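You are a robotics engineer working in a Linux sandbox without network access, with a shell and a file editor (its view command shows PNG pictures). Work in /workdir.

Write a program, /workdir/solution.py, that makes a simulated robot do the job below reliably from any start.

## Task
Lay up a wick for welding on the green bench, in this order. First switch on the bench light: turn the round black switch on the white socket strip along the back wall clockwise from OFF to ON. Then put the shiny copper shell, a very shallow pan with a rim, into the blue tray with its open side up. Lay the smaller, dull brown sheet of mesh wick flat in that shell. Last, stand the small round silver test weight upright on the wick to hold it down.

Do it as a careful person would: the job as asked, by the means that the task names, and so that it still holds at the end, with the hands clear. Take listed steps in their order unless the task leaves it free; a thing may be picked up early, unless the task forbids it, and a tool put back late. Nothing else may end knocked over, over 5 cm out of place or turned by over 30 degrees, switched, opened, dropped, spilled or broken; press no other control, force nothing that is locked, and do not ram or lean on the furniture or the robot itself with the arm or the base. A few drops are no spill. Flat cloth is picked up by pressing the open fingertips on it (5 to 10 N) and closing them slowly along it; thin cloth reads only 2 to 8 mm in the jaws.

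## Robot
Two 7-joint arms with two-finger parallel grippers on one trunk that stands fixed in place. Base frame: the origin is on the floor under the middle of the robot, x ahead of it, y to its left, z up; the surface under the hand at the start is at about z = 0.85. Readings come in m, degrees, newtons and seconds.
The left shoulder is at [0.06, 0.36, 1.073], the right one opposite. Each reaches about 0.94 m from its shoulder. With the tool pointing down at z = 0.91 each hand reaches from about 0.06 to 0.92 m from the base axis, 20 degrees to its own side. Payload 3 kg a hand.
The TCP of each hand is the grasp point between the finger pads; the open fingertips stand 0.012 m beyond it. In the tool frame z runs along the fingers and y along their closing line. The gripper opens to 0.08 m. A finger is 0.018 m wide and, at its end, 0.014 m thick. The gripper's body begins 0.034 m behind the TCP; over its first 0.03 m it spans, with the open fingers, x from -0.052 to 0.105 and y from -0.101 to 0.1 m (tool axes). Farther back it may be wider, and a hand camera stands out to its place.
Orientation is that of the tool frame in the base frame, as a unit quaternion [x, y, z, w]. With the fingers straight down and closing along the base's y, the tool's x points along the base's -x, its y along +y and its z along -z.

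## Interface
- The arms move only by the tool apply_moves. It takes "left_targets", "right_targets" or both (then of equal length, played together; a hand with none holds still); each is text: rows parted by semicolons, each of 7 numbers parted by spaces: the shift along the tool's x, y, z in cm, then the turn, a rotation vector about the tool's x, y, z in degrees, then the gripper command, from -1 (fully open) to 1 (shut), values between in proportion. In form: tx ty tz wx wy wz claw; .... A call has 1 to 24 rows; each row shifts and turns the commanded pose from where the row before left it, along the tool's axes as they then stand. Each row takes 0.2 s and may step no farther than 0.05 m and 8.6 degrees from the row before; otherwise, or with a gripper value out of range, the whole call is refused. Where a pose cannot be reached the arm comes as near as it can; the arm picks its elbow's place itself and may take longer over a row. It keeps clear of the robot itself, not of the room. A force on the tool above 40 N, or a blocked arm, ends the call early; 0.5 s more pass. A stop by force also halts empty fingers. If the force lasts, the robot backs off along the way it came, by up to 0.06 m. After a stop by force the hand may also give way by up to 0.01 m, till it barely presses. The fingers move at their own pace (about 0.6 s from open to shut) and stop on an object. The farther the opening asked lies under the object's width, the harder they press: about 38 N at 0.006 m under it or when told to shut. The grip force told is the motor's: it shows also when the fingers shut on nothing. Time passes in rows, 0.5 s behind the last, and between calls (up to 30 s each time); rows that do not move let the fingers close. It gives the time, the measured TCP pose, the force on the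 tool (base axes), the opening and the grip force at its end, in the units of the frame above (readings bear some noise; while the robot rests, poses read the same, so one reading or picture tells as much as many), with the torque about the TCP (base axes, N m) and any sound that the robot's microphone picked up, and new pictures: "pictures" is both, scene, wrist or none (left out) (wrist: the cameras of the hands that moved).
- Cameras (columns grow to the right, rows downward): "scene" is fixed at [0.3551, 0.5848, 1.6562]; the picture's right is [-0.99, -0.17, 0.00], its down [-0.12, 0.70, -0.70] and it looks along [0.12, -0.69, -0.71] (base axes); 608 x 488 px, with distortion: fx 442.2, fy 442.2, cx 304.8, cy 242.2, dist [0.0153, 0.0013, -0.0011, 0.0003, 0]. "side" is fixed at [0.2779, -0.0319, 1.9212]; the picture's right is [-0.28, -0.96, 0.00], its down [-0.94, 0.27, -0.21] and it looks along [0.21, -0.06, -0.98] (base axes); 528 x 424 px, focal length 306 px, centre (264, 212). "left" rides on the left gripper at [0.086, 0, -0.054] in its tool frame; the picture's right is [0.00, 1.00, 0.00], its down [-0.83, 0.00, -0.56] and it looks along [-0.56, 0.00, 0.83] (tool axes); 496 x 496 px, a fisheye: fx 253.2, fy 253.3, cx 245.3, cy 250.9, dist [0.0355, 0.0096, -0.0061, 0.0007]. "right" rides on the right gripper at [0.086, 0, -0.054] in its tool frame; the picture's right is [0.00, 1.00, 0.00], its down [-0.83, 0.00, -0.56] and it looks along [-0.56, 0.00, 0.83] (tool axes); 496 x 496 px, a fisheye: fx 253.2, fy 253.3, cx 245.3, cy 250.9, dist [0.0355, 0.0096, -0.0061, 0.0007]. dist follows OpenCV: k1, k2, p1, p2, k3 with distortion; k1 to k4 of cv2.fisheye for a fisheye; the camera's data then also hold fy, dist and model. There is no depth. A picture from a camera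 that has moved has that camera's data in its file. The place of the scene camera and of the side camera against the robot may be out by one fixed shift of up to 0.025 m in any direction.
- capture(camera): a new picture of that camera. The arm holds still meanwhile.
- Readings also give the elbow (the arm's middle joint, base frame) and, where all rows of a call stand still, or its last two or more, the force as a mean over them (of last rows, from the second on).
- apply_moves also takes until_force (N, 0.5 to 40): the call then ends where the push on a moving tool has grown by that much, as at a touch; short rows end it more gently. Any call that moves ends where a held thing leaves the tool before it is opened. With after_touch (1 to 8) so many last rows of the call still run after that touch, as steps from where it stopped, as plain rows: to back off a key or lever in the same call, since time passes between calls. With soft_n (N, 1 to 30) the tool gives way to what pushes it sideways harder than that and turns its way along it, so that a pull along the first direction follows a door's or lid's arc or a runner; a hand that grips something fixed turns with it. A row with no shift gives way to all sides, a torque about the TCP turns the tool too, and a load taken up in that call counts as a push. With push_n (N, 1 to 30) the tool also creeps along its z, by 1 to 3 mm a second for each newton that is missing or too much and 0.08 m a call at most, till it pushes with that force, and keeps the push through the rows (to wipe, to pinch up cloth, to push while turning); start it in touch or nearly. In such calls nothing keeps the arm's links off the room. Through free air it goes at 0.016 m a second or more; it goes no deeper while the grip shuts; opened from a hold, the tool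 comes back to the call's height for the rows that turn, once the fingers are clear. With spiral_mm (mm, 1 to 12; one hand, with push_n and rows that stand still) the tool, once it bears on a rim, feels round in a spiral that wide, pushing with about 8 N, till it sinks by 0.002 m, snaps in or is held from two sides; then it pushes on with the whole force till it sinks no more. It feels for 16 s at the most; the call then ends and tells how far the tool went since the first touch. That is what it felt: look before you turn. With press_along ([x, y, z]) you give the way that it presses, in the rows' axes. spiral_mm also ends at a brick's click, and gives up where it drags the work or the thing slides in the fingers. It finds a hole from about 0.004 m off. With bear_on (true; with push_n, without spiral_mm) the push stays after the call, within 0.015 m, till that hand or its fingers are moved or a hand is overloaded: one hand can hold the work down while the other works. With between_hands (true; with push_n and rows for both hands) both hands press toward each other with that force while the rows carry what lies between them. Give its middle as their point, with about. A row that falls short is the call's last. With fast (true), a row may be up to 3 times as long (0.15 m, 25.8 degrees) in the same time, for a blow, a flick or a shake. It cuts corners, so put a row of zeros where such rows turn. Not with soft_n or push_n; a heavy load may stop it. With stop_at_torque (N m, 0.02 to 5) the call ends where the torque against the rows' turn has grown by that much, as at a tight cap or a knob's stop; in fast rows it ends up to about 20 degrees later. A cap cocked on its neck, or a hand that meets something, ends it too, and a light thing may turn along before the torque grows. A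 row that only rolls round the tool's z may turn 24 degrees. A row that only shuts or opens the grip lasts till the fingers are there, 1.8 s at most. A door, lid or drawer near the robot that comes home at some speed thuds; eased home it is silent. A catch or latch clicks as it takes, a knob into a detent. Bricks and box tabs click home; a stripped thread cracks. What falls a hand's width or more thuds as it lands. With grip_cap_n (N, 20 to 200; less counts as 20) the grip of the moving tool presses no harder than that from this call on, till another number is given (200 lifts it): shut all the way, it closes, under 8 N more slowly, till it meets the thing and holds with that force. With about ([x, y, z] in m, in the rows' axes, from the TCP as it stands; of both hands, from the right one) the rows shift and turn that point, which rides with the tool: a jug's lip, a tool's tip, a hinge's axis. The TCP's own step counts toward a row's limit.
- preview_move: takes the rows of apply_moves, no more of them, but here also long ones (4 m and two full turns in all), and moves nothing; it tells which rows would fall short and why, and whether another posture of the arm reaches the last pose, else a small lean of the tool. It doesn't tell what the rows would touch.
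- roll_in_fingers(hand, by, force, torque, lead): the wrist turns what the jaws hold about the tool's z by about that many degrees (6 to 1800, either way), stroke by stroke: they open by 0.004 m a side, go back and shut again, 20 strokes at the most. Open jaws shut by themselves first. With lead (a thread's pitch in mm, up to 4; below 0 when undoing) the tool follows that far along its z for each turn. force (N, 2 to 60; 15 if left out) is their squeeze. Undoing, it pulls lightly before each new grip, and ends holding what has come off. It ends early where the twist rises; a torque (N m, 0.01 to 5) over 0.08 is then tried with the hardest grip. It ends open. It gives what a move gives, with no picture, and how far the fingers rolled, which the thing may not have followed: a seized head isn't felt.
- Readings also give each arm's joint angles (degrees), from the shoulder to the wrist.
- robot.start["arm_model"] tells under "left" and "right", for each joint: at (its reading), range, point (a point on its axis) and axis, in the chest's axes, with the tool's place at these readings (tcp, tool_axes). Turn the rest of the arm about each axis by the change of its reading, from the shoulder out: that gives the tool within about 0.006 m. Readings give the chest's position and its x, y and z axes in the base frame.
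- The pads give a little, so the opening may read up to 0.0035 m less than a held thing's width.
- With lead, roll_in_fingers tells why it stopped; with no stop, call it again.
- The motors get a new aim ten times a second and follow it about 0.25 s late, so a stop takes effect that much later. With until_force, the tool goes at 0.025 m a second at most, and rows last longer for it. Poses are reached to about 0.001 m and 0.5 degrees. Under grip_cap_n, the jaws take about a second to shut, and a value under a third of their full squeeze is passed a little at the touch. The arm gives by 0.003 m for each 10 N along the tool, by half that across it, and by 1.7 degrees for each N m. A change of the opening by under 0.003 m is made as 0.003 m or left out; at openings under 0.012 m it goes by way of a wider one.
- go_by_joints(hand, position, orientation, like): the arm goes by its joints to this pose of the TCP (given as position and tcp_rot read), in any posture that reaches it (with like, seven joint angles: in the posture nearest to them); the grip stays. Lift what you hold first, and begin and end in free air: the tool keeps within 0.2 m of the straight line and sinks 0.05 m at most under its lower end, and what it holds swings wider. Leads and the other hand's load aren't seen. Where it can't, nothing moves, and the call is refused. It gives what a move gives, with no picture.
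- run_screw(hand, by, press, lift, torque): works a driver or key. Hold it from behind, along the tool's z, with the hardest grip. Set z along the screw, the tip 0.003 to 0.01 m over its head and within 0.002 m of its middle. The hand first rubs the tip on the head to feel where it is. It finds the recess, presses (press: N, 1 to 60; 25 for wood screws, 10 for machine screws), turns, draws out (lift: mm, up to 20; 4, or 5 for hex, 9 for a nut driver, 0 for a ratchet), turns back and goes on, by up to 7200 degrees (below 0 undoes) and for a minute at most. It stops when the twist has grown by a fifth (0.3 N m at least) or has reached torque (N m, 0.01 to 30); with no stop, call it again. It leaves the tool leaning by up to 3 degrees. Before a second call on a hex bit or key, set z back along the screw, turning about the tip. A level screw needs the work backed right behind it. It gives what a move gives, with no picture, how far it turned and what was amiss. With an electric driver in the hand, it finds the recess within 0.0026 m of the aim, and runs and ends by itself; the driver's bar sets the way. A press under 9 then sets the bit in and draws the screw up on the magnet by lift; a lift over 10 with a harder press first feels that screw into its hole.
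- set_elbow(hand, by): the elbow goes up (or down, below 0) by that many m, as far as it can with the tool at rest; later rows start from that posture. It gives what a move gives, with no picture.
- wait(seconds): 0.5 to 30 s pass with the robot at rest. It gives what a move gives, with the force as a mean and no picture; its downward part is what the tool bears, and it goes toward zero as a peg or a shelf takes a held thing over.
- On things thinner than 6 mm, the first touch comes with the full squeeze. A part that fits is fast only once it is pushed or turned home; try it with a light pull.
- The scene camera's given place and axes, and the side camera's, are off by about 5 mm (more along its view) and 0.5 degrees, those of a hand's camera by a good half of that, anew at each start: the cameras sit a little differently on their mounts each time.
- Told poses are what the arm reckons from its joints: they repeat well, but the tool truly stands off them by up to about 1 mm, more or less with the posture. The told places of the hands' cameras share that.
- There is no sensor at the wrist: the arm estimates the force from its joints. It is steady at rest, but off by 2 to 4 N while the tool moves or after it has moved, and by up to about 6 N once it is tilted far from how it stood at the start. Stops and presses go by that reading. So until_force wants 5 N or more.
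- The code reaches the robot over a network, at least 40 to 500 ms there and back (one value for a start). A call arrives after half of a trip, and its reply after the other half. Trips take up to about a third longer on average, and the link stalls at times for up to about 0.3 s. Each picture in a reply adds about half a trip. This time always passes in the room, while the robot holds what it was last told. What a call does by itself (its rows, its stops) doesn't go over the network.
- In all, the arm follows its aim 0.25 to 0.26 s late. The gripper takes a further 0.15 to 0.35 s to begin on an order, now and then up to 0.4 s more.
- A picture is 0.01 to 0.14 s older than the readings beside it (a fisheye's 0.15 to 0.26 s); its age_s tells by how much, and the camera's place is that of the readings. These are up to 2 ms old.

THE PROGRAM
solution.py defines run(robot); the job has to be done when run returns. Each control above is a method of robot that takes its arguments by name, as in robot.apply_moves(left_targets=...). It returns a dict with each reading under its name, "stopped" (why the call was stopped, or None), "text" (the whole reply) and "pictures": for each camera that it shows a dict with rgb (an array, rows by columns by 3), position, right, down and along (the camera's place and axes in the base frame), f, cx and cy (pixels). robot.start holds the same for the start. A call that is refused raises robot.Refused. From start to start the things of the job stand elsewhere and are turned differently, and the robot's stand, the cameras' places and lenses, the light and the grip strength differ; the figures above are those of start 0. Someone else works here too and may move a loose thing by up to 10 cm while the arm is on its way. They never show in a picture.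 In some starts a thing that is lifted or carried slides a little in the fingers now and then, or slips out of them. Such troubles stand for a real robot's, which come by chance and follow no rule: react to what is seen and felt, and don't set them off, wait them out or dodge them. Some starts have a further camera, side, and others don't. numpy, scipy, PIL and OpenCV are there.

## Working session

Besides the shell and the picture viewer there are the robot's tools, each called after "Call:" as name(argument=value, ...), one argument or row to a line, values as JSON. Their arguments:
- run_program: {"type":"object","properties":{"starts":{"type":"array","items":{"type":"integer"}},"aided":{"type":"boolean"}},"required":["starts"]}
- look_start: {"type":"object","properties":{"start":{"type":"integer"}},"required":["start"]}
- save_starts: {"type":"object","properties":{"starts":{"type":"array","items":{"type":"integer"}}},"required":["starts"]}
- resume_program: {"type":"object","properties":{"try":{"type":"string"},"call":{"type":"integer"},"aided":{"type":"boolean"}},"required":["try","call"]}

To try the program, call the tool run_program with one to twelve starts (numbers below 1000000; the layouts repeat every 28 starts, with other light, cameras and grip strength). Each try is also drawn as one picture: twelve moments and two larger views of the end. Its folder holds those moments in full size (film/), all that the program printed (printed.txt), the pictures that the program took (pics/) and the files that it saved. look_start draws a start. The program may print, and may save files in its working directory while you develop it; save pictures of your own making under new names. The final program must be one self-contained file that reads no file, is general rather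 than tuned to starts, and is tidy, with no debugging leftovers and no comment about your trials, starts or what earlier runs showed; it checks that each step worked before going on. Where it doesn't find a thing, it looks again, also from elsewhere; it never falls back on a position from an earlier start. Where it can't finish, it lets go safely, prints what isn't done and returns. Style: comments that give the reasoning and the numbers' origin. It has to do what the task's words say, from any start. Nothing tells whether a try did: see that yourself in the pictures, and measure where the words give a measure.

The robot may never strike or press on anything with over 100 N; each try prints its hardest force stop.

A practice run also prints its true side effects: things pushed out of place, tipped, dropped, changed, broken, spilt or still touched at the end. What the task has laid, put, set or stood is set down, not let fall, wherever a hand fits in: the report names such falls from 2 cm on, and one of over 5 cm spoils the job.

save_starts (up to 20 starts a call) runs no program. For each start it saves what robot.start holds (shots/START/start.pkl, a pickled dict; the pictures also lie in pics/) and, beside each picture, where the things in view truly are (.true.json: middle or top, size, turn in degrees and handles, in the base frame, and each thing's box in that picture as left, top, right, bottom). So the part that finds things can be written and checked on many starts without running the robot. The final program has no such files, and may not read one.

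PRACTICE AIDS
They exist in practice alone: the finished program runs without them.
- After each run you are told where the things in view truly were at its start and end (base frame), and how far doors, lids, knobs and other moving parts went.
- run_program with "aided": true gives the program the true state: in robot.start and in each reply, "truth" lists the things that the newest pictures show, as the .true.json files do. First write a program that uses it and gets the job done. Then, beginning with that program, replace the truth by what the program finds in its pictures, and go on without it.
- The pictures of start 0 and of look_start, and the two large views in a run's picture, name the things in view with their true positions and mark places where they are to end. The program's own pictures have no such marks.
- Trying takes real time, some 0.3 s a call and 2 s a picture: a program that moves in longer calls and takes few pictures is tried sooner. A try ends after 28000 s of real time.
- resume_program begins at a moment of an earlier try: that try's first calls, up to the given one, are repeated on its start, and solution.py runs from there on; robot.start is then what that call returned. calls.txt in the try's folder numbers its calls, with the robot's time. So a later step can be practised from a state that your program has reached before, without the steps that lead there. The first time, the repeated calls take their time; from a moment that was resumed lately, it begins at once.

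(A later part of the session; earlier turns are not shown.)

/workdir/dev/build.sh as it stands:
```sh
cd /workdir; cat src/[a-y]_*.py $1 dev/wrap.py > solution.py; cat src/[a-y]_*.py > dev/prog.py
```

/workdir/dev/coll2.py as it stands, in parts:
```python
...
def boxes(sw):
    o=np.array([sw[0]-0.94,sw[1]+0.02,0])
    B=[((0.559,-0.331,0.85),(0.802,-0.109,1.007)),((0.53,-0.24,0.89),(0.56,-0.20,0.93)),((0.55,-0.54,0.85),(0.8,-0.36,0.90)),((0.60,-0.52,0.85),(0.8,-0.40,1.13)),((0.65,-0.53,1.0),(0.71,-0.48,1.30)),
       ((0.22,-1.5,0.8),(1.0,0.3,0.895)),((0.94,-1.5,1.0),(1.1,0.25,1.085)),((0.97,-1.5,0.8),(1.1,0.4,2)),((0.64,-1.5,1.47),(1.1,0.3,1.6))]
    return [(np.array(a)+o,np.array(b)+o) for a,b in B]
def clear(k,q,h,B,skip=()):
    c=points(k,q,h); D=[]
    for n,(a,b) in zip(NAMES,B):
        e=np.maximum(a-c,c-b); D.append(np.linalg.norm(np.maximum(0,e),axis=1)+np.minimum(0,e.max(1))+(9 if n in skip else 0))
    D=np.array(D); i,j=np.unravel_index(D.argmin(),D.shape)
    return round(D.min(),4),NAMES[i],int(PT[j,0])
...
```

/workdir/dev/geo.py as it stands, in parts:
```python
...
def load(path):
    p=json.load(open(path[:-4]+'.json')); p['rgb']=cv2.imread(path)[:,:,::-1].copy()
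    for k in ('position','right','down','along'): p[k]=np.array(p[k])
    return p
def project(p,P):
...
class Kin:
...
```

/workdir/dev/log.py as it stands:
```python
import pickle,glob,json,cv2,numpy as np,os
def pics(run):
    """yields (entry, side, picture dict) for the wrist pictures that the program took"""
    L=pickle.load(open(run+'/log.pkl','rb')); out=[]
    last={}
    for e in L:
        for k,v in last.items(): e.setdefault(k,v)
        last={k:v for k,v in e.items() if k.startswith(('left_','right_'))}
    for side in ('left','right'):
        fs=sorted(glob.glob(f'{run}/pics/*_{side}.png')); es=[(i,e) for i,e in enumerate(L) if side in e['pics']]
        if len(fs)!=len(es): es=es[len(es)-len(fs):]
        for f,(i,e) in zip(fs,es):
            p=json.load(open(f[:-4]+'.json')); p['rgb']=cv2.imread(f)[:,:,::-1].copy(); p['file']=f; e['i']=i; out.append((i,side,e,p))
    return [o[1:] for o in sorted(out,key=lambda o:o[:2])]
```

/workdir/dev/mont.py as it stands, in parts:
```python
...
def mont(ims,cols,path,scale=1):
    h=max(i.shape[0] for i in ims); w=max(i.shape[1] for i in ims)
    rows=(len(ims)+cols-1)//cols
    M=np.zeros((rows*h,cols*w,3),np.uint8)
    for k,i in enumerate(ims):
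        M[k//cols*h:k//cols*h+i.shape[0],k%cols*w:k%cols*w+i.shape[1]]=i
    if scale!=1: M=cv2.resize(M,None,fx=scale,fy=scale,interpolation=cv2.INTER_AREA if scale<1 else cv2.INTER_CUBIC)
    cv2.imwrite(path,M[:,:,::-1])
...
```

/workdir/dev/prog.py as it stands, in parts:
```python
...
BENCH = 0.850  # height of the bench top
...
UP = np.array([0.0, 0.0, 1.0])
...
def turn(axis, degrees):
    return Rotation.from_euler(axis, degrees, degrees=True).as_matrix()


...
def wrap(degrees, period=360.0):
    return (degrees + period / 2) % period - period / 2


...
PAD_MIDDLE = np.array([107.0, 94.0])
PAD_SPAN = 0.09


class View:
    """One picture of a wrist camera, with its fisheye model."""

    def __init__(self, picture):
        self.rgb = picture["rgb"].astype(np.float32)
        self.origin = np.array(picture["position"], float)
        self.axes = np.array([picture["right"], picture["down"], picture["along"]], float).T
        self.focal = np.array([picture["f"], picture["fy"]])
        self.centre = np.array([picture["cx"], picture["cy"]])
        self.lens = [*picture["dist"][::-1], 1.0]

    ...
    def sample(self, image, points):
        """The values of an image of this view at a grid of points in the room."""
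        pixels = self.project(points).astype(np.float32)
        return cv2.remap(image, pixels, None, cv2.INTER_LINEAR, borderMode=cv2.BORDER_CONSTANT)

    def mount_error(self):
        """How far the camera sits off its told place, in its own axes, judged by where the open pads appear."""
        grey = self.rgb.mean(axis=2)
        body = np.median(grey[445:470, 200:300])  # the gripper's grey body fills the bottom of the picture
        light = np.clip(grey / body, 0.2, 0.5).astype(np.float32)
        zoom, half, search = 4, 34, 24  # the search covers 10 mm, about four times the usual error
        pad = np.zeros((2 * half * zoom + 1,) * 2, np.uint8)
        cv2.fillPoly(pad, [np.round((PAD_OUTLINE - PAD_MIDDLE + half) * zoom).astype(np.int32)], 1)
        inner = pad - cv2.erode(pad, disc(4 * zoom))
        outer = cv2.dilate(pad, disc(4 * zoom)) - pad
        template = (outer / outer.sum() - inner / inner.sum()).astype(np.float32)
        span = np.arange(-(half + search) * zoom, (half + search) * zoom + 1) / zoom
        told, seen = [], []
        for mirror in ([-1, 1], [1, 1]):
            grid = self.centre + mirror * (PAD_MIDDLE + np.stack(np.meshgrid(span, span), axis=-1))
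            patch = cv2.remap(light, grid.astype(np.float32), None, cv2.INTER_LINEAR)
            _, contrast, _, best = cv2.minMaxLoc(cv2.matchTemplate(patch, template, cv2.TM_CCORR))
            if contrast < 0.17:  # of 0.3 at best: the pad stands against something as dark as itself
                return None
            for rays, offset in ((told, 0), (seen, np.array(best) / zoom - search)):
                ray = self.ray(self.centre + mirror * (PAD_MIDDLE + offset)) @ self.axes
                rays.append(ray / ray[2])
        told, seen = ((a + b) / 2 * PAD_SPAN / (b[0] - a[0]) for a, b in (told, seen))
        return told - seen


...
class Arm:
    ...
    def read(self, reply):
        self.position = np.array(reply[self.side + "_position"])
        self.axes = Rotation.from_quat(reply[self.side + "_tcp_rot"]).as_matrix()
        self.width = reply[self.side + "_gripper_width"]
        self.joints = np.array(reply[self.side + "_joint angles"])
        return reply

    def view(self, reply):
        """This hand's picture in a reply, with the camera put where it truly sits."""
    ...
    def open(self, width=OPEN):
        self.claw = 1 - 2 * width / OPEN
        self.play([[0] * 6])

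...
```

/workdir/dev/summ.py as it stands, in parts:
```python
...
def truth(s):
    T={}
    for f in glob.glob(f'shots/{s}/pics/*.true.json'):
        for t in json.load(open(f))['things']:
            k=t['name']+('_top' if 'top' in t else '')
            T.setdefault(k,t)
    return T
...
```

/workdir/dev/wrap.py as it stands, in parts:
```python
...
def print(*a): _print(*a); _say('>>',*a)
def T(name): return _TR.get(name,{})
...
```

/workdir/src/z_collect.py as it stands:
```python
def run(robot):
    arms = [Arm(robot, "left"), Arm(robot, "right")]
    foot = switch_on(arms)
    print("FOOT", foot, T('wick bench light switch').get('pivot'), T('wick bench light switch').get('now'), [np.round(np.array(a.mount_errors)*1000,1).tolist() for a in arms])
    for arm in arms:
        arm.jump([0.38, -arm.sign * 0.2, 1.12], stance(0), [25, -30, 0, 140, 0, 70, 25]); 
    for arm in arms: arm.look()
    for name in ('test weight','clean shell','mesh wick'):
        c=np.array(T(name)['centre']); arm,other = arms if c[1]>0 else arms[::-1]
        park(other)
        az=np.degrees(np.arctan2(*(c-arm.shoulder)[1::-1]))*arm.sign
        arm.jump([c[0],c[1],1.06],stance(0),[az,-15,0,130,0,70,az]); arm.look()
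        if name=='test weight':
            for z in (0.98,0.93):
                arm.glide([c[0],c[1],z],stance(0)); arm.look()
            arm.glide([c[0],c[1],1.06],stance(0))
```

View /workdir/dev/m.png

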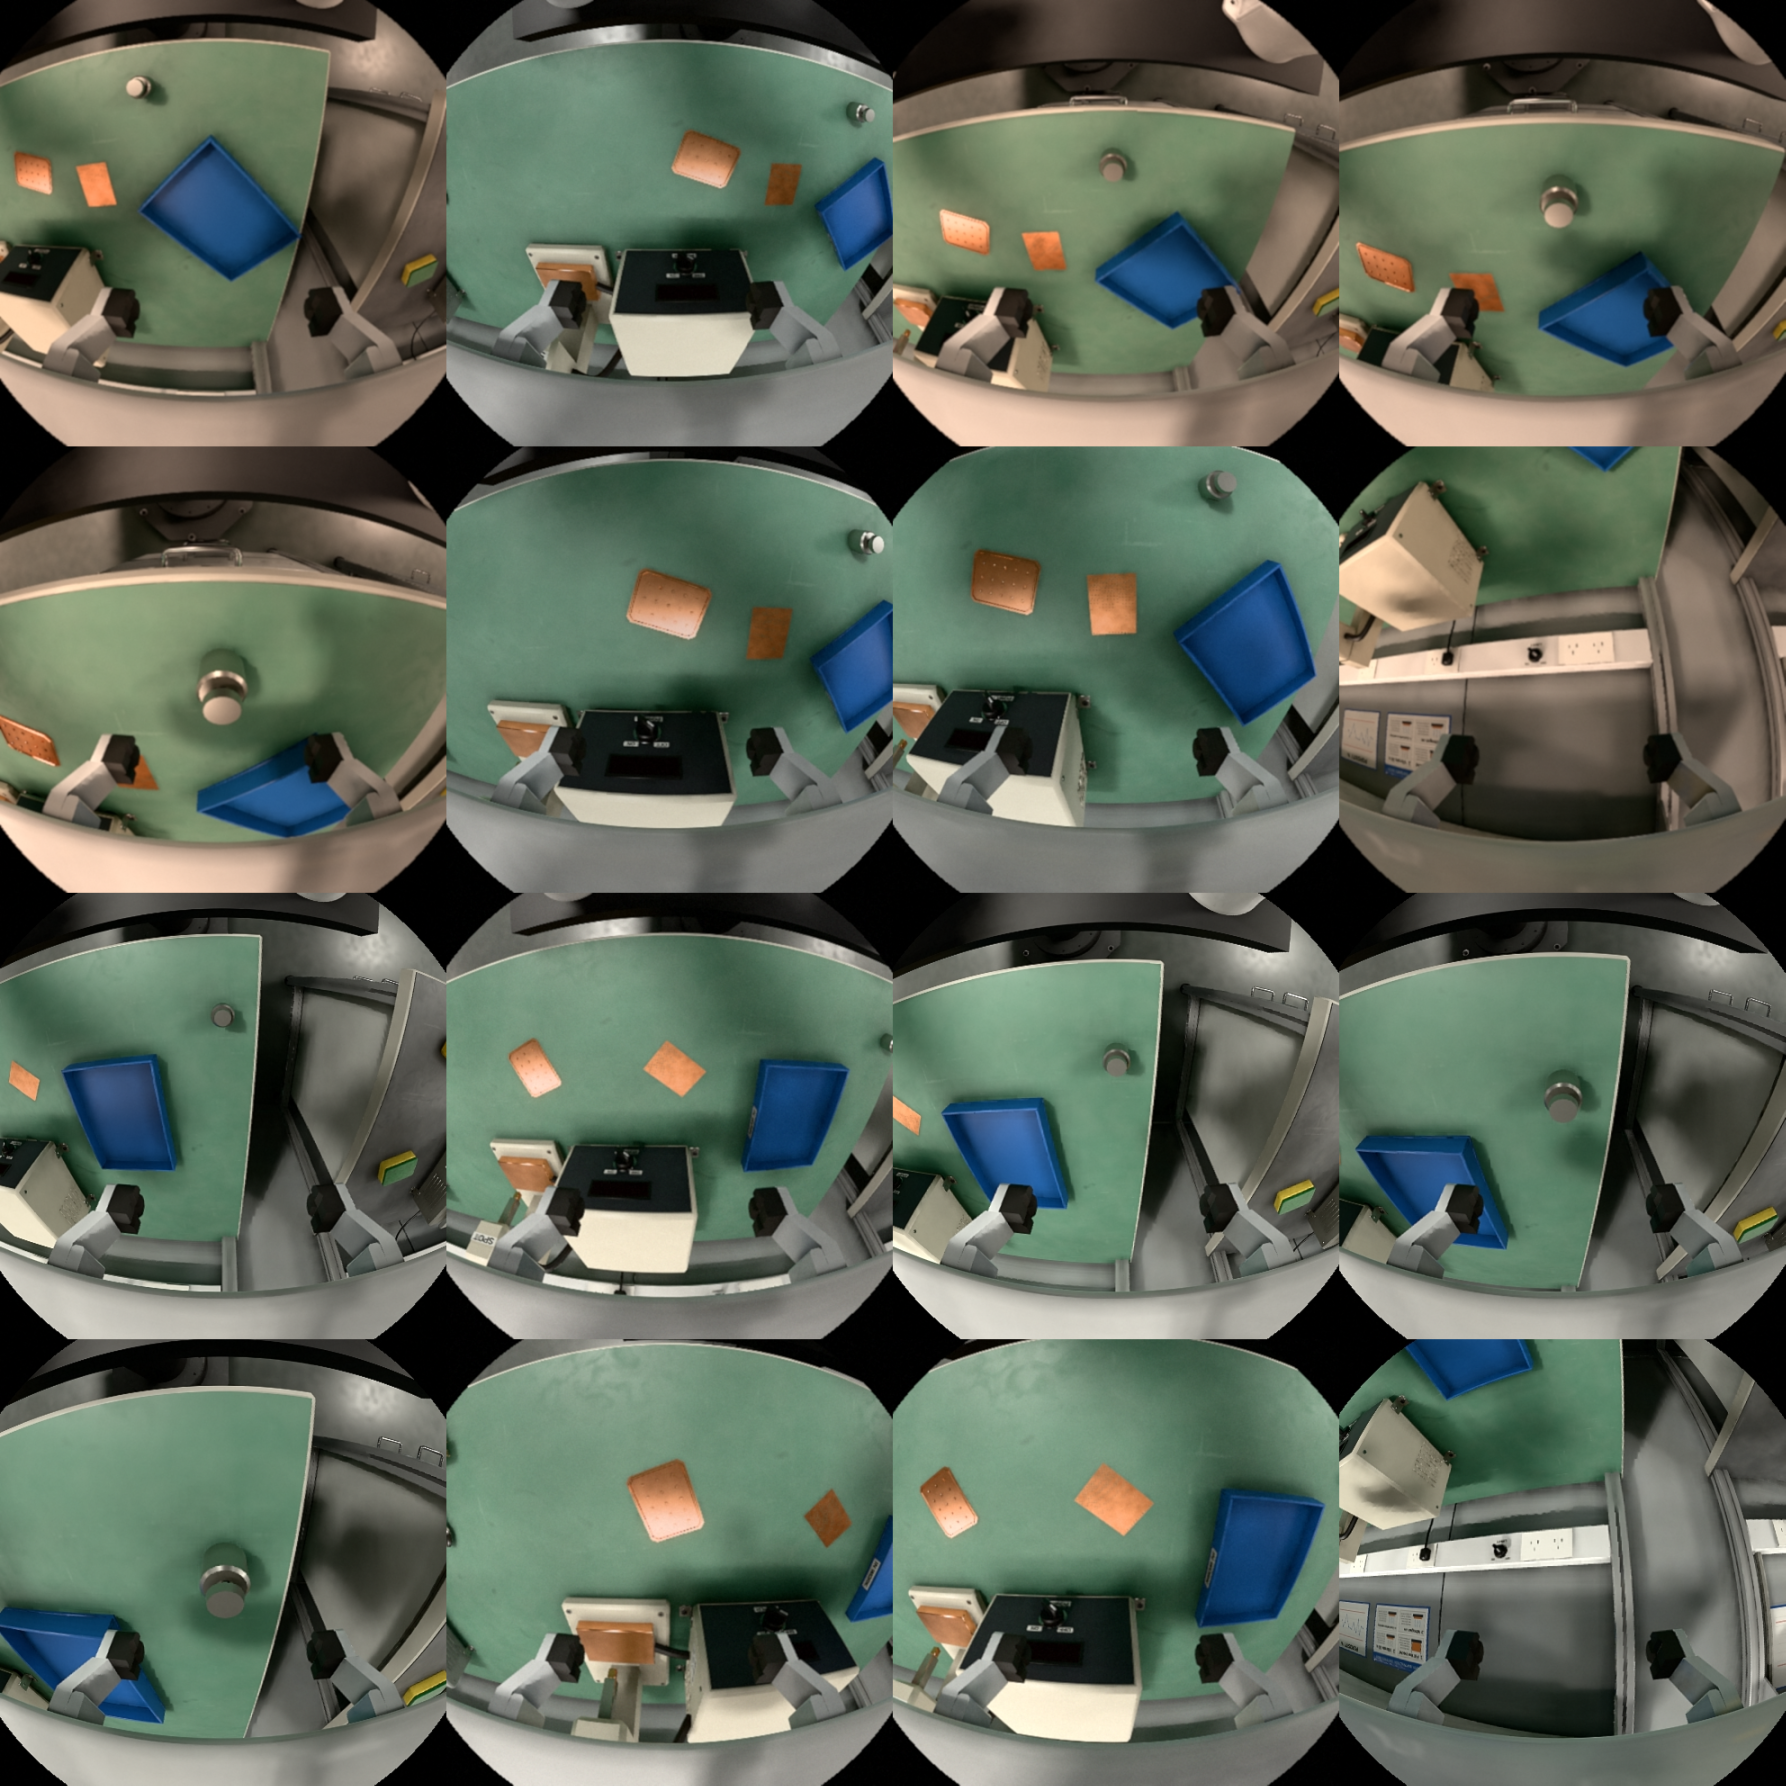

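```bash
cd /workdir && cat > dev/t17.py <<'E'
import sys,pickle; sys.path[:0]=['dev']
from log import pics; from prog import *; from mont import mont; from summ import truth
import geo
np.set_printoptions(precision=2,suppress=True,linewidth=200)
ims=[]
def cal(side,P):
    E=[View(p).mount_error() for s,e,p in P if s==side and e[side+'_gripper_width']>0.0795]; return np.median([e for e in E if e is not None],axis=0)
def show(v,c):
    u=v.project(c+[0,0,0.022]); Z=7; x0,y0=int(u[0])-50,int(u[1])-50
    im=cv2.resize(v.rgb[y0:y0+100,x0:x0+100].astype(np.uint8),None,fx=Z,fy=Z,interpolation=cv2.INTER_CUBIC)
    a=np.linspace(0,6.28,24)
    for r,z in ((0.0145,0),(0.0145,0.028),(0.0105,0.044)):
        for q in v.project(c+np.c_[r*np.cos(a),r*np.sin(a),a*0+z]): cv2.circle(im,tuple(((q-[x0,y0]+0.5)*Z).astype(int).tolist()),2,(255,0,0),-1)
    ims.append(im)
for r in ('runs/009_start2','runs/009_start6'):
    P=pics(r); side,e,p=P[-3]; v=View(p); v.origin+=v.axes@cal(side,P); c=np.array(e['known']['test weight']['centre']); c[2]=0.85; show(v,c)
mont(ims,2,'dev/m.png')
S=[]
for s in range(40):
    d=pickle.load(open(f'shots/{s}/start.pkl','rb')); T=truth(s)
    for h in ('left','right'):
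        v=View(d['pictures'][h]); L=np.log(v.rgb+8); L=np.dstack([L[...,0]-L[...,1],L[...,2]-L[...,1]])
        X,Y=np.meshgrid(np.arange(.33,.55,.005),np.arange(-.3,.2,.005)); g=np.dstack([X,Y,X*0+.85]); m=v.sample(L,g).reshape(-1,2); mat=np.median(m,0)
        body=np.median(L[445:470,200:300].reshape(-1,2),0)
        row=[*mat,*(body-mat)]
        for n,z in (('clean shell',.852),('mesh wick',.851),('wick tray',.854),('test weight',.894)):
            if n in T and 10<v.project(np.array([*T[n]['centre'][:2],z])).min() and v.project(np.array([*T[n]['centre'][:2],z]))[1]<300 and np.linalg.norm(v.project(np.array([*T[n]['centre'][:2],z]))-248)<240: row+=list(v.sample(cv2.blur(L,(3,3)),np.array([[[*T[n]['centre'][:2],z]]]))[0,0]-mat)
            else: row+=[np.nan]*2
        S.append(row)
print('mat(2) body-mat(2) shell wick tray weight')
for q in (0,5,50,95,100): print(q,np.nanpercentile(S,q,axis=0))
E
python3 dev/t17.py
cat > dev/t18.py <<'E'
import sys,pickle; sys.path[:0]=['dev']
from coll2 import *
d=pickle.load(open('shots/0/start.pkl','rb')); K={h:Kin(d,h) for h in('left','right')}
for r in sys.argv[1:]:
    L=pickle.load(open(r+'/log.pkl','rb')); sw=L[-1]['known'].get('wick bench light switch',{}).get('pivot'); B=boxes(sw); o=[]
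    for i,e in enumerate(L):
        for h in K:
            if h+'_joint angles' in e and e[h+'_position'][0]>0.7: o.append((*clear(K[h],e[h+'_joint angles'],h,B,('strip',)),h,i))
    print(r,[(float(x[0]),*x[1:]) for x in sorted(o)[:3]])
E
python3 dev/t18.py runs/009_start{2,6,21}
```

```text
mat(2) body-mat(2) shell wick tray weight
0 [-0.59 -0.28  0.2  -0.07  0.28 -0.84  0.53 -1.12 -1.26  0.27  0.19 -0.07]
5 [-0.45 -0.21  0.24 -0.05  0.43 -0.78  0.58 -0.96 -0.85  0.41  0.25  0.03]
50 [-0.34 -0.15  0.33  0.13  0.78 -0.49  0.82 -0.59 -0.34  0.65  0.35  0.09]
95 [-0.23  0.    0.44  0.16  0.87  0.11  0.9  -0.   -0.07  0.7   0.48  0.14]
100 [-0.16  0.    0.54  0.17  0.96  0.19  1.01  0.04  0.11  0.72  0.55  0.2 ]
runs/009_start2 [(0.0202, 'box', 7, 'left', 19), (0.024, 'box', 7, 'left', 17), (0.0243, 'box', 7, 'left', 18)]
runs/009_start6 [(0.0213, 'box', 7, 'right', 15), (0.0216, 'box', 7, 'right', 16), (0.0222, 'box', 6, 'right', 18)]
runs/009_start21 [(0.0194, 'box', 7, 'right', 16), (0.0201, 'box', 7, 'right', 15), (0.0236, 'box', 7, 'right', 17)]
```

View /workdir/dev/m.png

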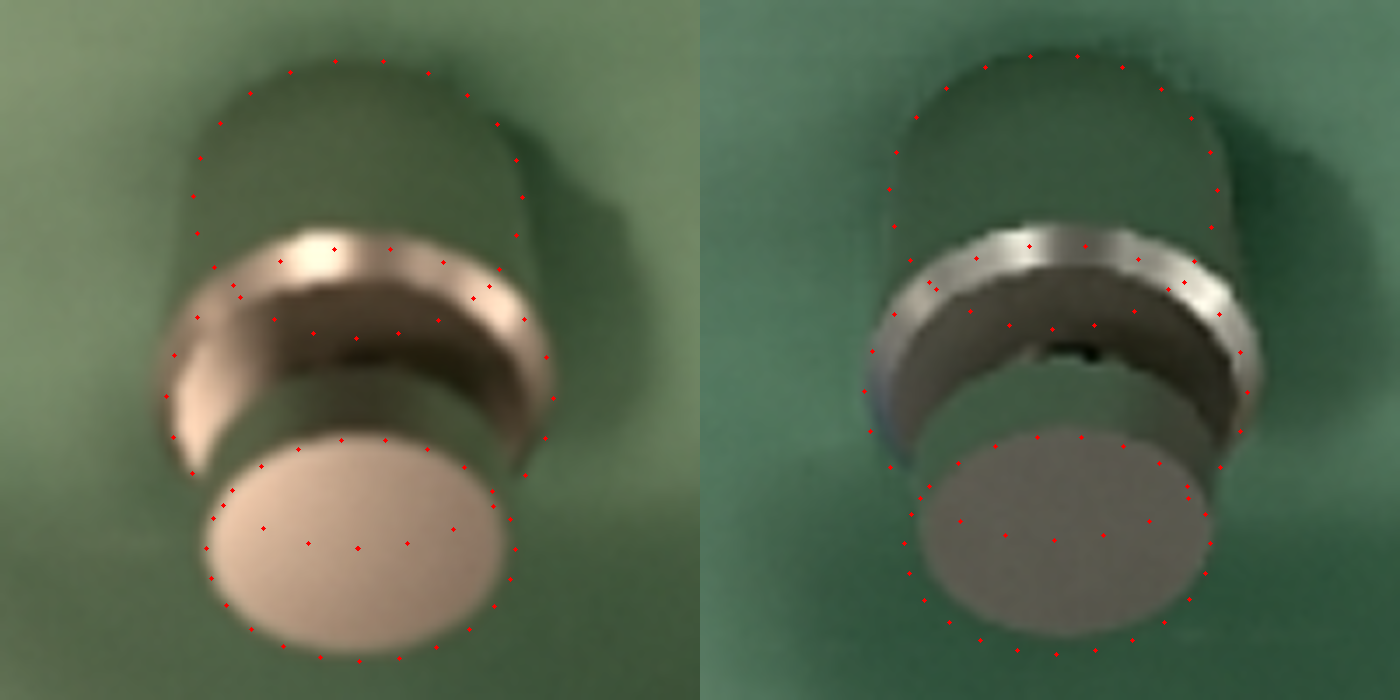

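```bash
cd /workdir && cat > src/d_things.py <<'E'
# ---------------------------------------------------------------------------------------------- the things, seen

@dataclass(frozen=True, eq=False)
class Thing:
    """A loose thing as a box. `place` is the middle of its underside, `yaw` the heading of its long side."""
    name: str
    colour: str
    length: float
    width: float
    height: float
    place: np.ndarray = None
    yaw: float = 0.0
    pitch: float = 0.0

    @property
    def axes(self):
        return turn("z", self.yaw) @ turn("y", self.pitch)

    def distance(self, points):
        """How far points lie outside the box; negative inside."""
        half = np.array([self.length, self.width, self.height]) / 2
        beyond = np.abs((points - self.place - half[2] * UP) @ self.axes) - half
        return np.linalg.norm(np.maximum(beyond, 0), axis=-1) + np.minimum(beyond.max(axis=-1), 0)


# Shell and wick both range from dark brown to white glare with the light, so their sizes tell them apart.
SHELL = Thing("shell", "copper", 0.090, 0.070, 0.0035)
WICK = Thing("wick", "copper", 0.076, 0.056, 0.0013)
TRAY = Thing("tray", "blue", 0.220, 0.160, 0.028)
WEIGHT = Thing("weight", "grey", 0.029, 0.029, 0.044)
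TRAY_FLOOR = BENCH + 0.004
TRAY_WALL = 0.006
WEIGHT_KNOB_RADIUS = 0.0102
WEIGHT_SHOULDER = 0.027  # height of the bright edge of the weight's body


def box_corners(low, high):
    return np.array(list(itertools.product(*zip(low, high))))


class BenchView(View):
    """A view of the bench, with a map for each colour: 1 where it is, 0 where not, NaN where the hand hides it."""

    def __init__(self, picture, arm, grey, mat):
        super().__init__(picture, arm.mount_error)
        red, blue = np.moveaxis(self.tints() - grey, 2, 0)
        green = grey[0] - mat[0]  # about 0.33; copper lies about 0.45 to the other side of grey
        glare = self.rgb[..., 0] > 248
        maps = {"copper": np.maximum(0.5 + (red - 0.03) / 0.3, glare),
                "blue": 0.5 + (blue - 0.22) / 0.25,
                "grey": np.minimum(np.maximum(2 + 2.5 * red / green, glare), 2.5 - 8 * np.maximum(red, blue))}
        hidden = self.hidden_by(arm)
        self.maps = {name: np.where(hidden, np.nan, np.clip(m, 0, 1)).astype(np.float32) for name, m in maps.items()}

    def hidden_by(self, arm):
        """The pixels taken up by the fingers, the gripper's body and the black outside the lens's circle."""
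        hidden = np.ones(self.rgb.shape[:2], np.uint8)
        cv2.circle(hidden, np.round(self.centre).astype(int).tolist(), 272, 0, -1)
        gap = arm.width / 2
        parts = [box_corners([-0.010, gap - 0.001, -0.012], [0.011, gap + 0.016, 0.013]),
                 np.vstack([box_corners([-0.011, gap + 0.004, -0.012], [0.012, gap + 0.018, -0.008]),
                            box_corners([-0.011, gap + 0.010, -0.036], [0.015, gap + 0.040, -0.026])])]
        for part, mirror in itertools.product(parts, ([1, 1, 1], [1, -1, 1])):
            pixels = self.project(arm.position + (part * mirror) @ arm.axes.T)
            cv2.fillConvexPoly(hidden, cv2.convexHull(np.round(pixels).astype(np.int32)), 1)
        across = np.linspace(-0.2, 0.2, 41)
        edge = self.project(arm.position + np.outer(across, arm.axes[:, 1]) + arm.axes @ [0.026, 0, -0.035])
        cv2.fillPoly(hidden, [np.round([*edge, (700, 700), (-200, 700)]).astype(np.int32)], 1)
        return hidden > 0


def plan_grid(low, high, step, height):
    x, y = np.meshgrid(np.arange(low[0], high[0], step), np.arange(low[1], high[1], step))
    return np.stack([x, y, np.full_like(x, height)], axis=-1)


def band(depth, inner, outer):
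    """Template that answers 1 to a colour that fills `inner` inside an outline and none of `outer` outside it."""
    inside, outside = (-inner[1] < depth) & (depth < -inner[0]), (outer[0] < depth) & (depth < outer[1])
    return (inside / inside.sum() - outside / outside.sum()).astype(np.float32)


def search_outline(view, kind, low, high, foot, allowed):
    """The pose between the corners `low` and `high` that fits a flat box best, with its score of up to 1."""
    step = 0.002 if kind.length < 0.1 else 0.004
    reach = np.hypot(kind.length, kind.width) / 2 + 5 * step
    grid = plan_grid(np.subtract(low, reach), np.add(high, reach), step, foot + 0.7 * kind.height)
    seen = np.nan_to_num(view.sample(view.maps[kind.colour], grid), nan=0.5)
    span = np.arange(-int(reach / step), int(reach / step) + 1) * step
    x, y = np.meshgrid(span, span)
    barred = ~allowed(grid)
    best, best_score = None, -np.inf
    for yaw in range(0, 180, 5):
        cos, sin = np.cos(np.radians(yaw)), np.sin(np.radians(yaw))
        depth = np.maximum(abs(x * cos + y * sin) - kind.length / 2, abs(y * cos - x * sin) - kind.width / 2) / step
        score = cv2.filter2D(seen, -1, band(depth, (0.5, 3), (1, 3.5)), borderType=cv2.BORDER_REPLICATE) - barred
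        cell = np.unravel_index(score.argmax(), score.shape)
        if score[cell] > best_score:
            best, best_score = replace(kind, place=np.append(grid[cell][:2], foot), yaw=float(yaw)), score[cell]
    return best, best_score


def fit_outline(view, thing, slack, in_air=False):
    """Fits a flat box to its colour's edges, which may be `slack` off. Gives it and the share of each side seen.

    The sides come in the order +x, -x, +y, -y of the box. A thing `in_air` gets its height and pitch too.
    """
    half = np.array([thing.length, thing.width, 0]) / 2
    normals = np.repeat([[1.0, 0, 0], [-1, 0, 0], [0, 1, 0], [0, -1, 0]], 20, axis=0)
    tangents = np.cross(UP, normals)
    spots = normals * half + tangents * (half - 0.008) * np.tile(np.linspace(-1, 1, 20), 4)[:, None]  # not the corners

    def posed(change):
        x, y, yaw, z, pitch = (*change, 0, 0)[:5]
        return replace(thing, place=thing.place + np.array([x, y, z]) / 1000, yaw=thing.yaw + yaw, pitch=thing.pitch + pitch)

    for reach in (slack, slack / 2, slack / 3):
        outward = normals @ thing.axes.T
        # A wall that faces the camera ends the outline at its foot, any other at its top.
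        faces_camera = np.sum((view.origin - thing.place - spots @ thing.axes.T) * outward, axis=1) > 0
        rim = spots + np.outer(~faces_camera, UP * thing.height)
        offsets = np.linspace(-reach, reach, 41)
        probes = (thing.place + rim @ thing.axes.T)[:, None] + offsets[:, None] * outward[:, None]
        level = view.sample(view.maps[thing.colour], probes) - 0.5
        falls = (level[:, :-1] > 0) & (level[:, 1:] <= 0)
        found = np.flatnonzero(falls.any(axis=1))
        if len(found) < 12:
            return thing, np.zeros(4)
        index = np.where(falls, np.abs(offsets[:-1]), np.inf).argmin(axis=1)[found]
        share = level[found, index] / (level[found, index] - level[found, index + 1])
        sights = probes[found, index] + share[:, None] * (probes[found, index + 1] - probes[found, index]) - view.origin

        def misses(change):  # in mm, between each line of sight and its side
            trial = posed(change)
            across = np.cross(sights, tangents[found] @ trial.axes.T)
            gaps = np.sum((trial.place + rim[found] @ trial.axes.T - view.origin) * across, axis=1)
            return np.append(1000 * gaps / np.linalg.norm(across, axis=1), 0.05 * change)

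        pixel = 1000 * np.linalg.norm(thing.place - view.origin) / view.focal[0]
        fit = least_squares(misses, np.zeros(5 if in_air else 3), loss="soft_l1", f_scale=0.5 * pixel)
        thing = posed(fit.x)
    agree = found[np.abs(fit.fun[:len(found)]) < 0.5 + 1.2 * pixel]
    return thing, np.bincount(agree // 20, minlength=4) / 20


def search_weight(view, low, high, foot, allowed):
    """The likeliest place of the upright weight, with its score of up to 1.

    Its sides mirror whatever it stands on. Only the top of its knob and its shoulder look grey.
    """
    step = 0.001
    span = np.arange(-22, 23) * step
    radius = np.hypot(*np.meshgrid(span, span))
    score = 0
    for height, edge, inner, share in ((WEIGHT.height, WEIGHT_KNOB_RADIUS, (1, 11), 0.6),
                                       (WEIGHT_SHOULDER, WEIGHT.width / 2, (0.5, 4), 0.4)):
        grid = plan_grid(np.subtract(low, 0.02), np.add(high, 0.02), step, foot + height)
        seen = np.nan_to_num(view.sample(view.maps["grey"], grid), nan=0.3)
        score += share * cv2.filter2D(seen, -1, band((radius - edge) / step, inner, (0.5, 4.5)))
    score -= ~allowed(grid)
    cell = np.unravel_index(score.argmax(), score.shape)
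    return replace(WEIGHT, place=np.append(grid[cell][:2], foot)), score[cell]


E
python3 - <<'E'
s=open('/workdir/src/b_view.py').read()
s=s.replace('def __init__(self, picture):','def __init__(self, picture, mount_error=(0, 0, 0)):')
s=s.replace('''        self.origin = np.array(picture["position"], float)
        self.axes = np.array([picture["right"], picture["down"], picture["along"]], float).T
''','''        self.axes = np.array([picture["right"], picture["down"], picture["along"]], float).T
        self.origin = picture["position"] + self.axes @ mount_error
''')
s=s.replace('''borderMode=cv2.BORDER_CONSTANT)
''','''borderValue=np.nan)

    def tints(self):
        """Red and blue against green, as logarithms: shade leaves them alone, a colour cast only shifts them."""
        level = np.log(cv2.GaussianBlur(self.rgb, (0, 0), 0.6) + 8)
        return level[..., [0, 2]] - level[..., [1]]
''')
s=s.replace("def mount_error(self)","def find_mount_error(self)").replace("np.median(grey[445:470, 200:300])  # the gripper's grey body fills the bottom of the picture","np.median(grey[GRIPPER_BODY])")
s=s.replace("PAD_SPAN = 0.09\n","PAD_SPAN = 0.09\nGRIPPER_BODY = np.s_[455:480, 200:300]  # plain grey, at the bottom of every wrist picture\n")
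open('/workdir/src/b_view.py','w').write(s)
E
sh dev/build.sh src/z_collect.py
cat > dev/t19.py <<'E'
import sys,pickle,time; sys.path[:0]=['dev']
from prog import *; from mont import mont; from summ import truth
from types import SimpleNamespace as NS
np.set_printoptions(precision=1,suppress=True,linewidth=200)
def bv(p,e,h,me=None,ref=None):
    v=View(p); 
    if me is None: me=v.find_mount_error(); me=np.zeros(3) if me is None else me
    arm=NS(mount_error=me,width=e[h+'_gripper_width'],position=np.array(e[h+'_position']),axes=Rotation.from_quat(e[h+'_tcp_rot']).as_matrix())
    if ref is None:
        t=v.tints(); ref=np.median(t[GRIPPER_BODY],axis=(0,1)),np.nanmedian(v.sample(t,plan_grid((.33,-.3),(.55,.2),.005,.85)),axis=(0,1))
    return BenchView(p,arm,*ref),ref
NM={'shell':'clean shell','wick':'mesh wick','tray':'wick tray','weight':'test weight'}
if __name__=='__main__':
  ims=[]
  for s in range(int(sys.argv[1]),int(sys.argv[2])):
    d=pickle.load(open(f'shots/{s}/start.pkl','rb')); T=truth(s); sw=T['wick bench light switch']['pivot']; o=np.array([sw[0]-.94,sw[1]+.02])
    for h in ('left','right'):
        v,_=bv(d['pictures'][h],d,h); out=[]; t0=time.time()
        allowed=lambda g:(g[...,0]>.23+o[0])&(g[...,1]<.29+o[1])&((g[...,0]<.53+o[0])|(g[...,1]>-.09+o[1]))
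        lo,hi=o+(.23,-.55),o+(.68,.29)
        for k in (SHELL,WICK,TRAY,WEIGHT):
            if k is WEIGHT: t,sc=search_weight(v,lo,hi,BENCH,allowed); sd=''
            else:
                t,sc=search_outline(v,k,lo,hi,BENCH,allowed); t,sd=fit_outline(v,t,0.015 if k is TRAY else 0.005); sd=f'/{sd.mean():.1f}'
            tt=T.get(NM[k.name])
            if not tt: out.append('?'); continue
            e=np.linalg.norm(t.place[:2]-tt['centre'][:2])*1000; u=v.project(np.array(tt['centre'])); vis=10<u.min() and u.max()<486 and np.isfinite(v.maps['blue'][int(u[1]),int(u[0])])
            out.append(f"{k.name[:2]}{'' if vis else '(h)'} {sc:.2f}{sd} e{e:.0f}"+('' if k is WEIGHT or e>20 else f" y{wrap(t.yaw-tt['yaw'],180):.0f}"))
        print(s,h[0],' | '.join(out))
        if len(ims)<12: ims+=[v.rgb.astype(np.uint8),(np.nan_to_num(np.dstack([v.maps[c] for c in('copper','grey','blue')]),nan=.25)*255).astype(np.uint8)]
  print(time.time()-t0); mont(ims,4,'dev/m.png',0.8)
E
python3 dev/t19.py 0 20
```

```text
0 l sh 0.87/0.7 e1 y-1 | wi 0.59/0.5 e1 y1 | tr 0.99/1.0 e1 y-0 | we 0.38 e282
0 r sh 0.92/1.0 e5 y-0 | wi 0.60/0.7 e6 y1 | tr 0.94/1.0 e7 y-0 | we 0.38 e6
1 l sh 0.79/0.9 e5 y-1 | wi 0.71/0.8 e6 y0 | tr 0.95/1.0 e4 y-1 | we(h) 0.42 e380
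1 r sh(h) 0.32/0.3 e105 | wi(h) 0.39/0.4 e2 y0 | tr 0.78/0.8 e1 y-0 | we(h) 0.31 e400
2 l sh 0.91/1.0 e6 y-0 | wi 0.94/1.0 e5 y-1 | tr 0.97/1.0 e5 y-1 | we 0.40 e302
2 r sh 0.94/1.0 e3 y-0 | wi 0.96/1.0 e3 y-0 | tr 0.83/0.8 e4 y-1 | we 0.34 e13
3 l sh(h) 0.46/0.4 e416 | wi 0.94/0.9 e0 y1 | ? | we(h) 0.44 e332
3 r sh(h) 0.53/0.6 e3 y-1 | wi 0.92/1.0 e8 y-1 | ? | we(h) 0.29 e22
4 l sh(h) 0.45/0.4 e2 y-2 | wi 0.74/0.5 e3 y-5 | tr 0.96/1.0 e1 y-0 | we 0.37 e281
4 r sh 0.90/1.0 e1 y-0 | wi(h) 0.61/0.5 e397 | tr 0.98/1.0 e2 y-0 | we 0.31 e312
5 l sh(h) 0.41/0.4 e354 | wi 0.80/0.5 e3 y-1 | tr 0.96/1.0 e5 y-0 | we(h) 0.39 e387
5 r sh(h) 0.30/0.3 e4 y1 | wi(h) 0.35/0.3 e377 | tr 0.62/0.7 e4 y-0 | we(h) 0.33 e392
6 l sh(h) 0.46/0.4 e227 | wi 0.96/1.0 e3 y0 | tr 0.93/1.0 e3 y0 | we 0.64 e4
6 r sh 0.94/1.0 e3 y0 | wi 0.97/1.0 e1 y0 | tr 0.82/0.9 e1 y-0 | we(h) 0.26 e430
7 l sh(h) 0.34/0.4 e309 | wi 0.54/0.6 e2 y1 | tr 0.93/1.0 e1 y1 | we 0.76 e1
7 r sh 0.49/0.3 e333 | wi 0.99/1.0 e2 y0 | tr 0.67/1.0 e3 y0 | we 0.75 e2
8 l sh 0.91/1.0 e4 y0 | wi 0.90/1.0 e2 y0 | tr 0.97/1.0 e2 y-0 | we(h) 0.41 e317
8 r sh 0.95/1.0 e1 y1 | wi(h) 0.57/0.5 e283 | tr 0.87/1.0 e2 y1 | we(h) 0.26 e365
9 l sh(h) 0.18/0.0 e472 | wi(h) 0.16/0.0 e276 | tr 0.82/0.8 e2 y1 | we(h) 0.44 e370
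9 r sh 0.88/0.9 e5 y1 | wi 0.66/0.4 e200 | tr 0.58/0.6 e6 y0 | we(h) 0.32 e369
10 l sh 0.90/0.8 e1 y-0 | wi(h) 0.58/0.5 e175 | tr 0.96/1.0 e1 y0 | we 0.43 e340
10 r sh 0.82/0.9 e2 y-0 | wi(h) 0.59/0.5 e177 | tr 0.48/0.5 e3 y-0 | we(h) 0.34 e315
11 l sh(h) 0.38/0.4 e3 y-1 | wi(h) 0.45/0.5 e187 | tr 0.64/0.6 e2 y-1 | we(h) 0.44 e228
11 r sh 0.90/1.0 e3 y-0 | wi 0.79/0.8 e2 y-0 | tr 0.60/0.8 e3 y-1 | we 0.48 e3
12 l sh(h) 0.47/0.4 e253 | wi 0.97/1.0 e4 y0 | tr 0.95/1.0 e3 y0 | we(h) 0.39 e368
12 r sh 0.90/1.0 e2 y-1 | wi 0.96/1.0 e1 y-0 | tr 0.88/1.0 e3 y-0 | we(h) 0.32 e288
13 l sh 0.91/1.0 e2 y-1 | wi 0.95/1.0 e2 y-0 | tr 0.96/1.0 e2 y0 | we 0.64 e1
13 r sh 0.94/1.0 e2 y-1 | wi 0.98/1.0 e1 y-0 | tr 0.67/0.6 e2 y1 | we 0.71 e2
14 l sh(h) 0.18/0.0 e567 | wi(h) 0.20/0.2 e316 | tr 0.98/1.0 e2 y-0 | we 0.64 e2
14 r sh 0.91/1.0 e2 y-0 | wi 0.97/1.0 e1 y0 | tr 0.71/0.8 e1 y0 | we 0.68 e3
15 l sh(h) 0.17/0.0 e401 | wi(h) 0.16/0.0 e215 | tr 0.92/1.0 e3 y0 | we(h) 0.43 e138
15 r sh(h) 0.50/0.4 e113 | wi 0.93/1.0 e3 y-1 | tr 0.81/1.0 e4 y0 | we 0.42 e2
16 l sh 0.90/0.9 e1 y-0 | wi(h) 0.53/0.5 e309 | tr 0.93/1.0 e0 y-1 | we 0.45 e2
16 r sh 0.93/1.0 e0 y-1 | wi(h) 0.57/0.5 e342 | tr 0.90/1.0 e1 y-1 | we(h) 0.28 e400
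17 l sh(h) 0.24/0.3 e231 | wi(h) 0.29/0.3 e4 y-1 | tr 0.68/0.7 e4 y0 | we(h) 0.43 e343
17 r sh 0.89/1.0 e5 y-0 | wi 0.97/1.0 e6 y0 | tr(h) 0.35/0.1 e22 | we(h) 0.29 e362
18 l sh(h) 0.41/0.4 e165 | wi 0.49/0.5 e4 y0 | tr 1.00/1.0 e1 y0 | we(h) 0.42 e383
18 r sh 0.63/0.5 e4 y1 | wi 0.98/1.0 e2 y0 | tr 0.96/0.9 e0 y0 | we(h) 0.26 e417
19 l sh(h) 0.26/0.3 e389 | wi(h) 0.36/0.4 e1 y0 | ? | we(h) 0.47 e402
19 r sh 0.95/1.0 e8 y-1 | wi 0.62/0.5 e7 y-0 | ? | we(h) 0.27 e428
0.8917982578277588
```

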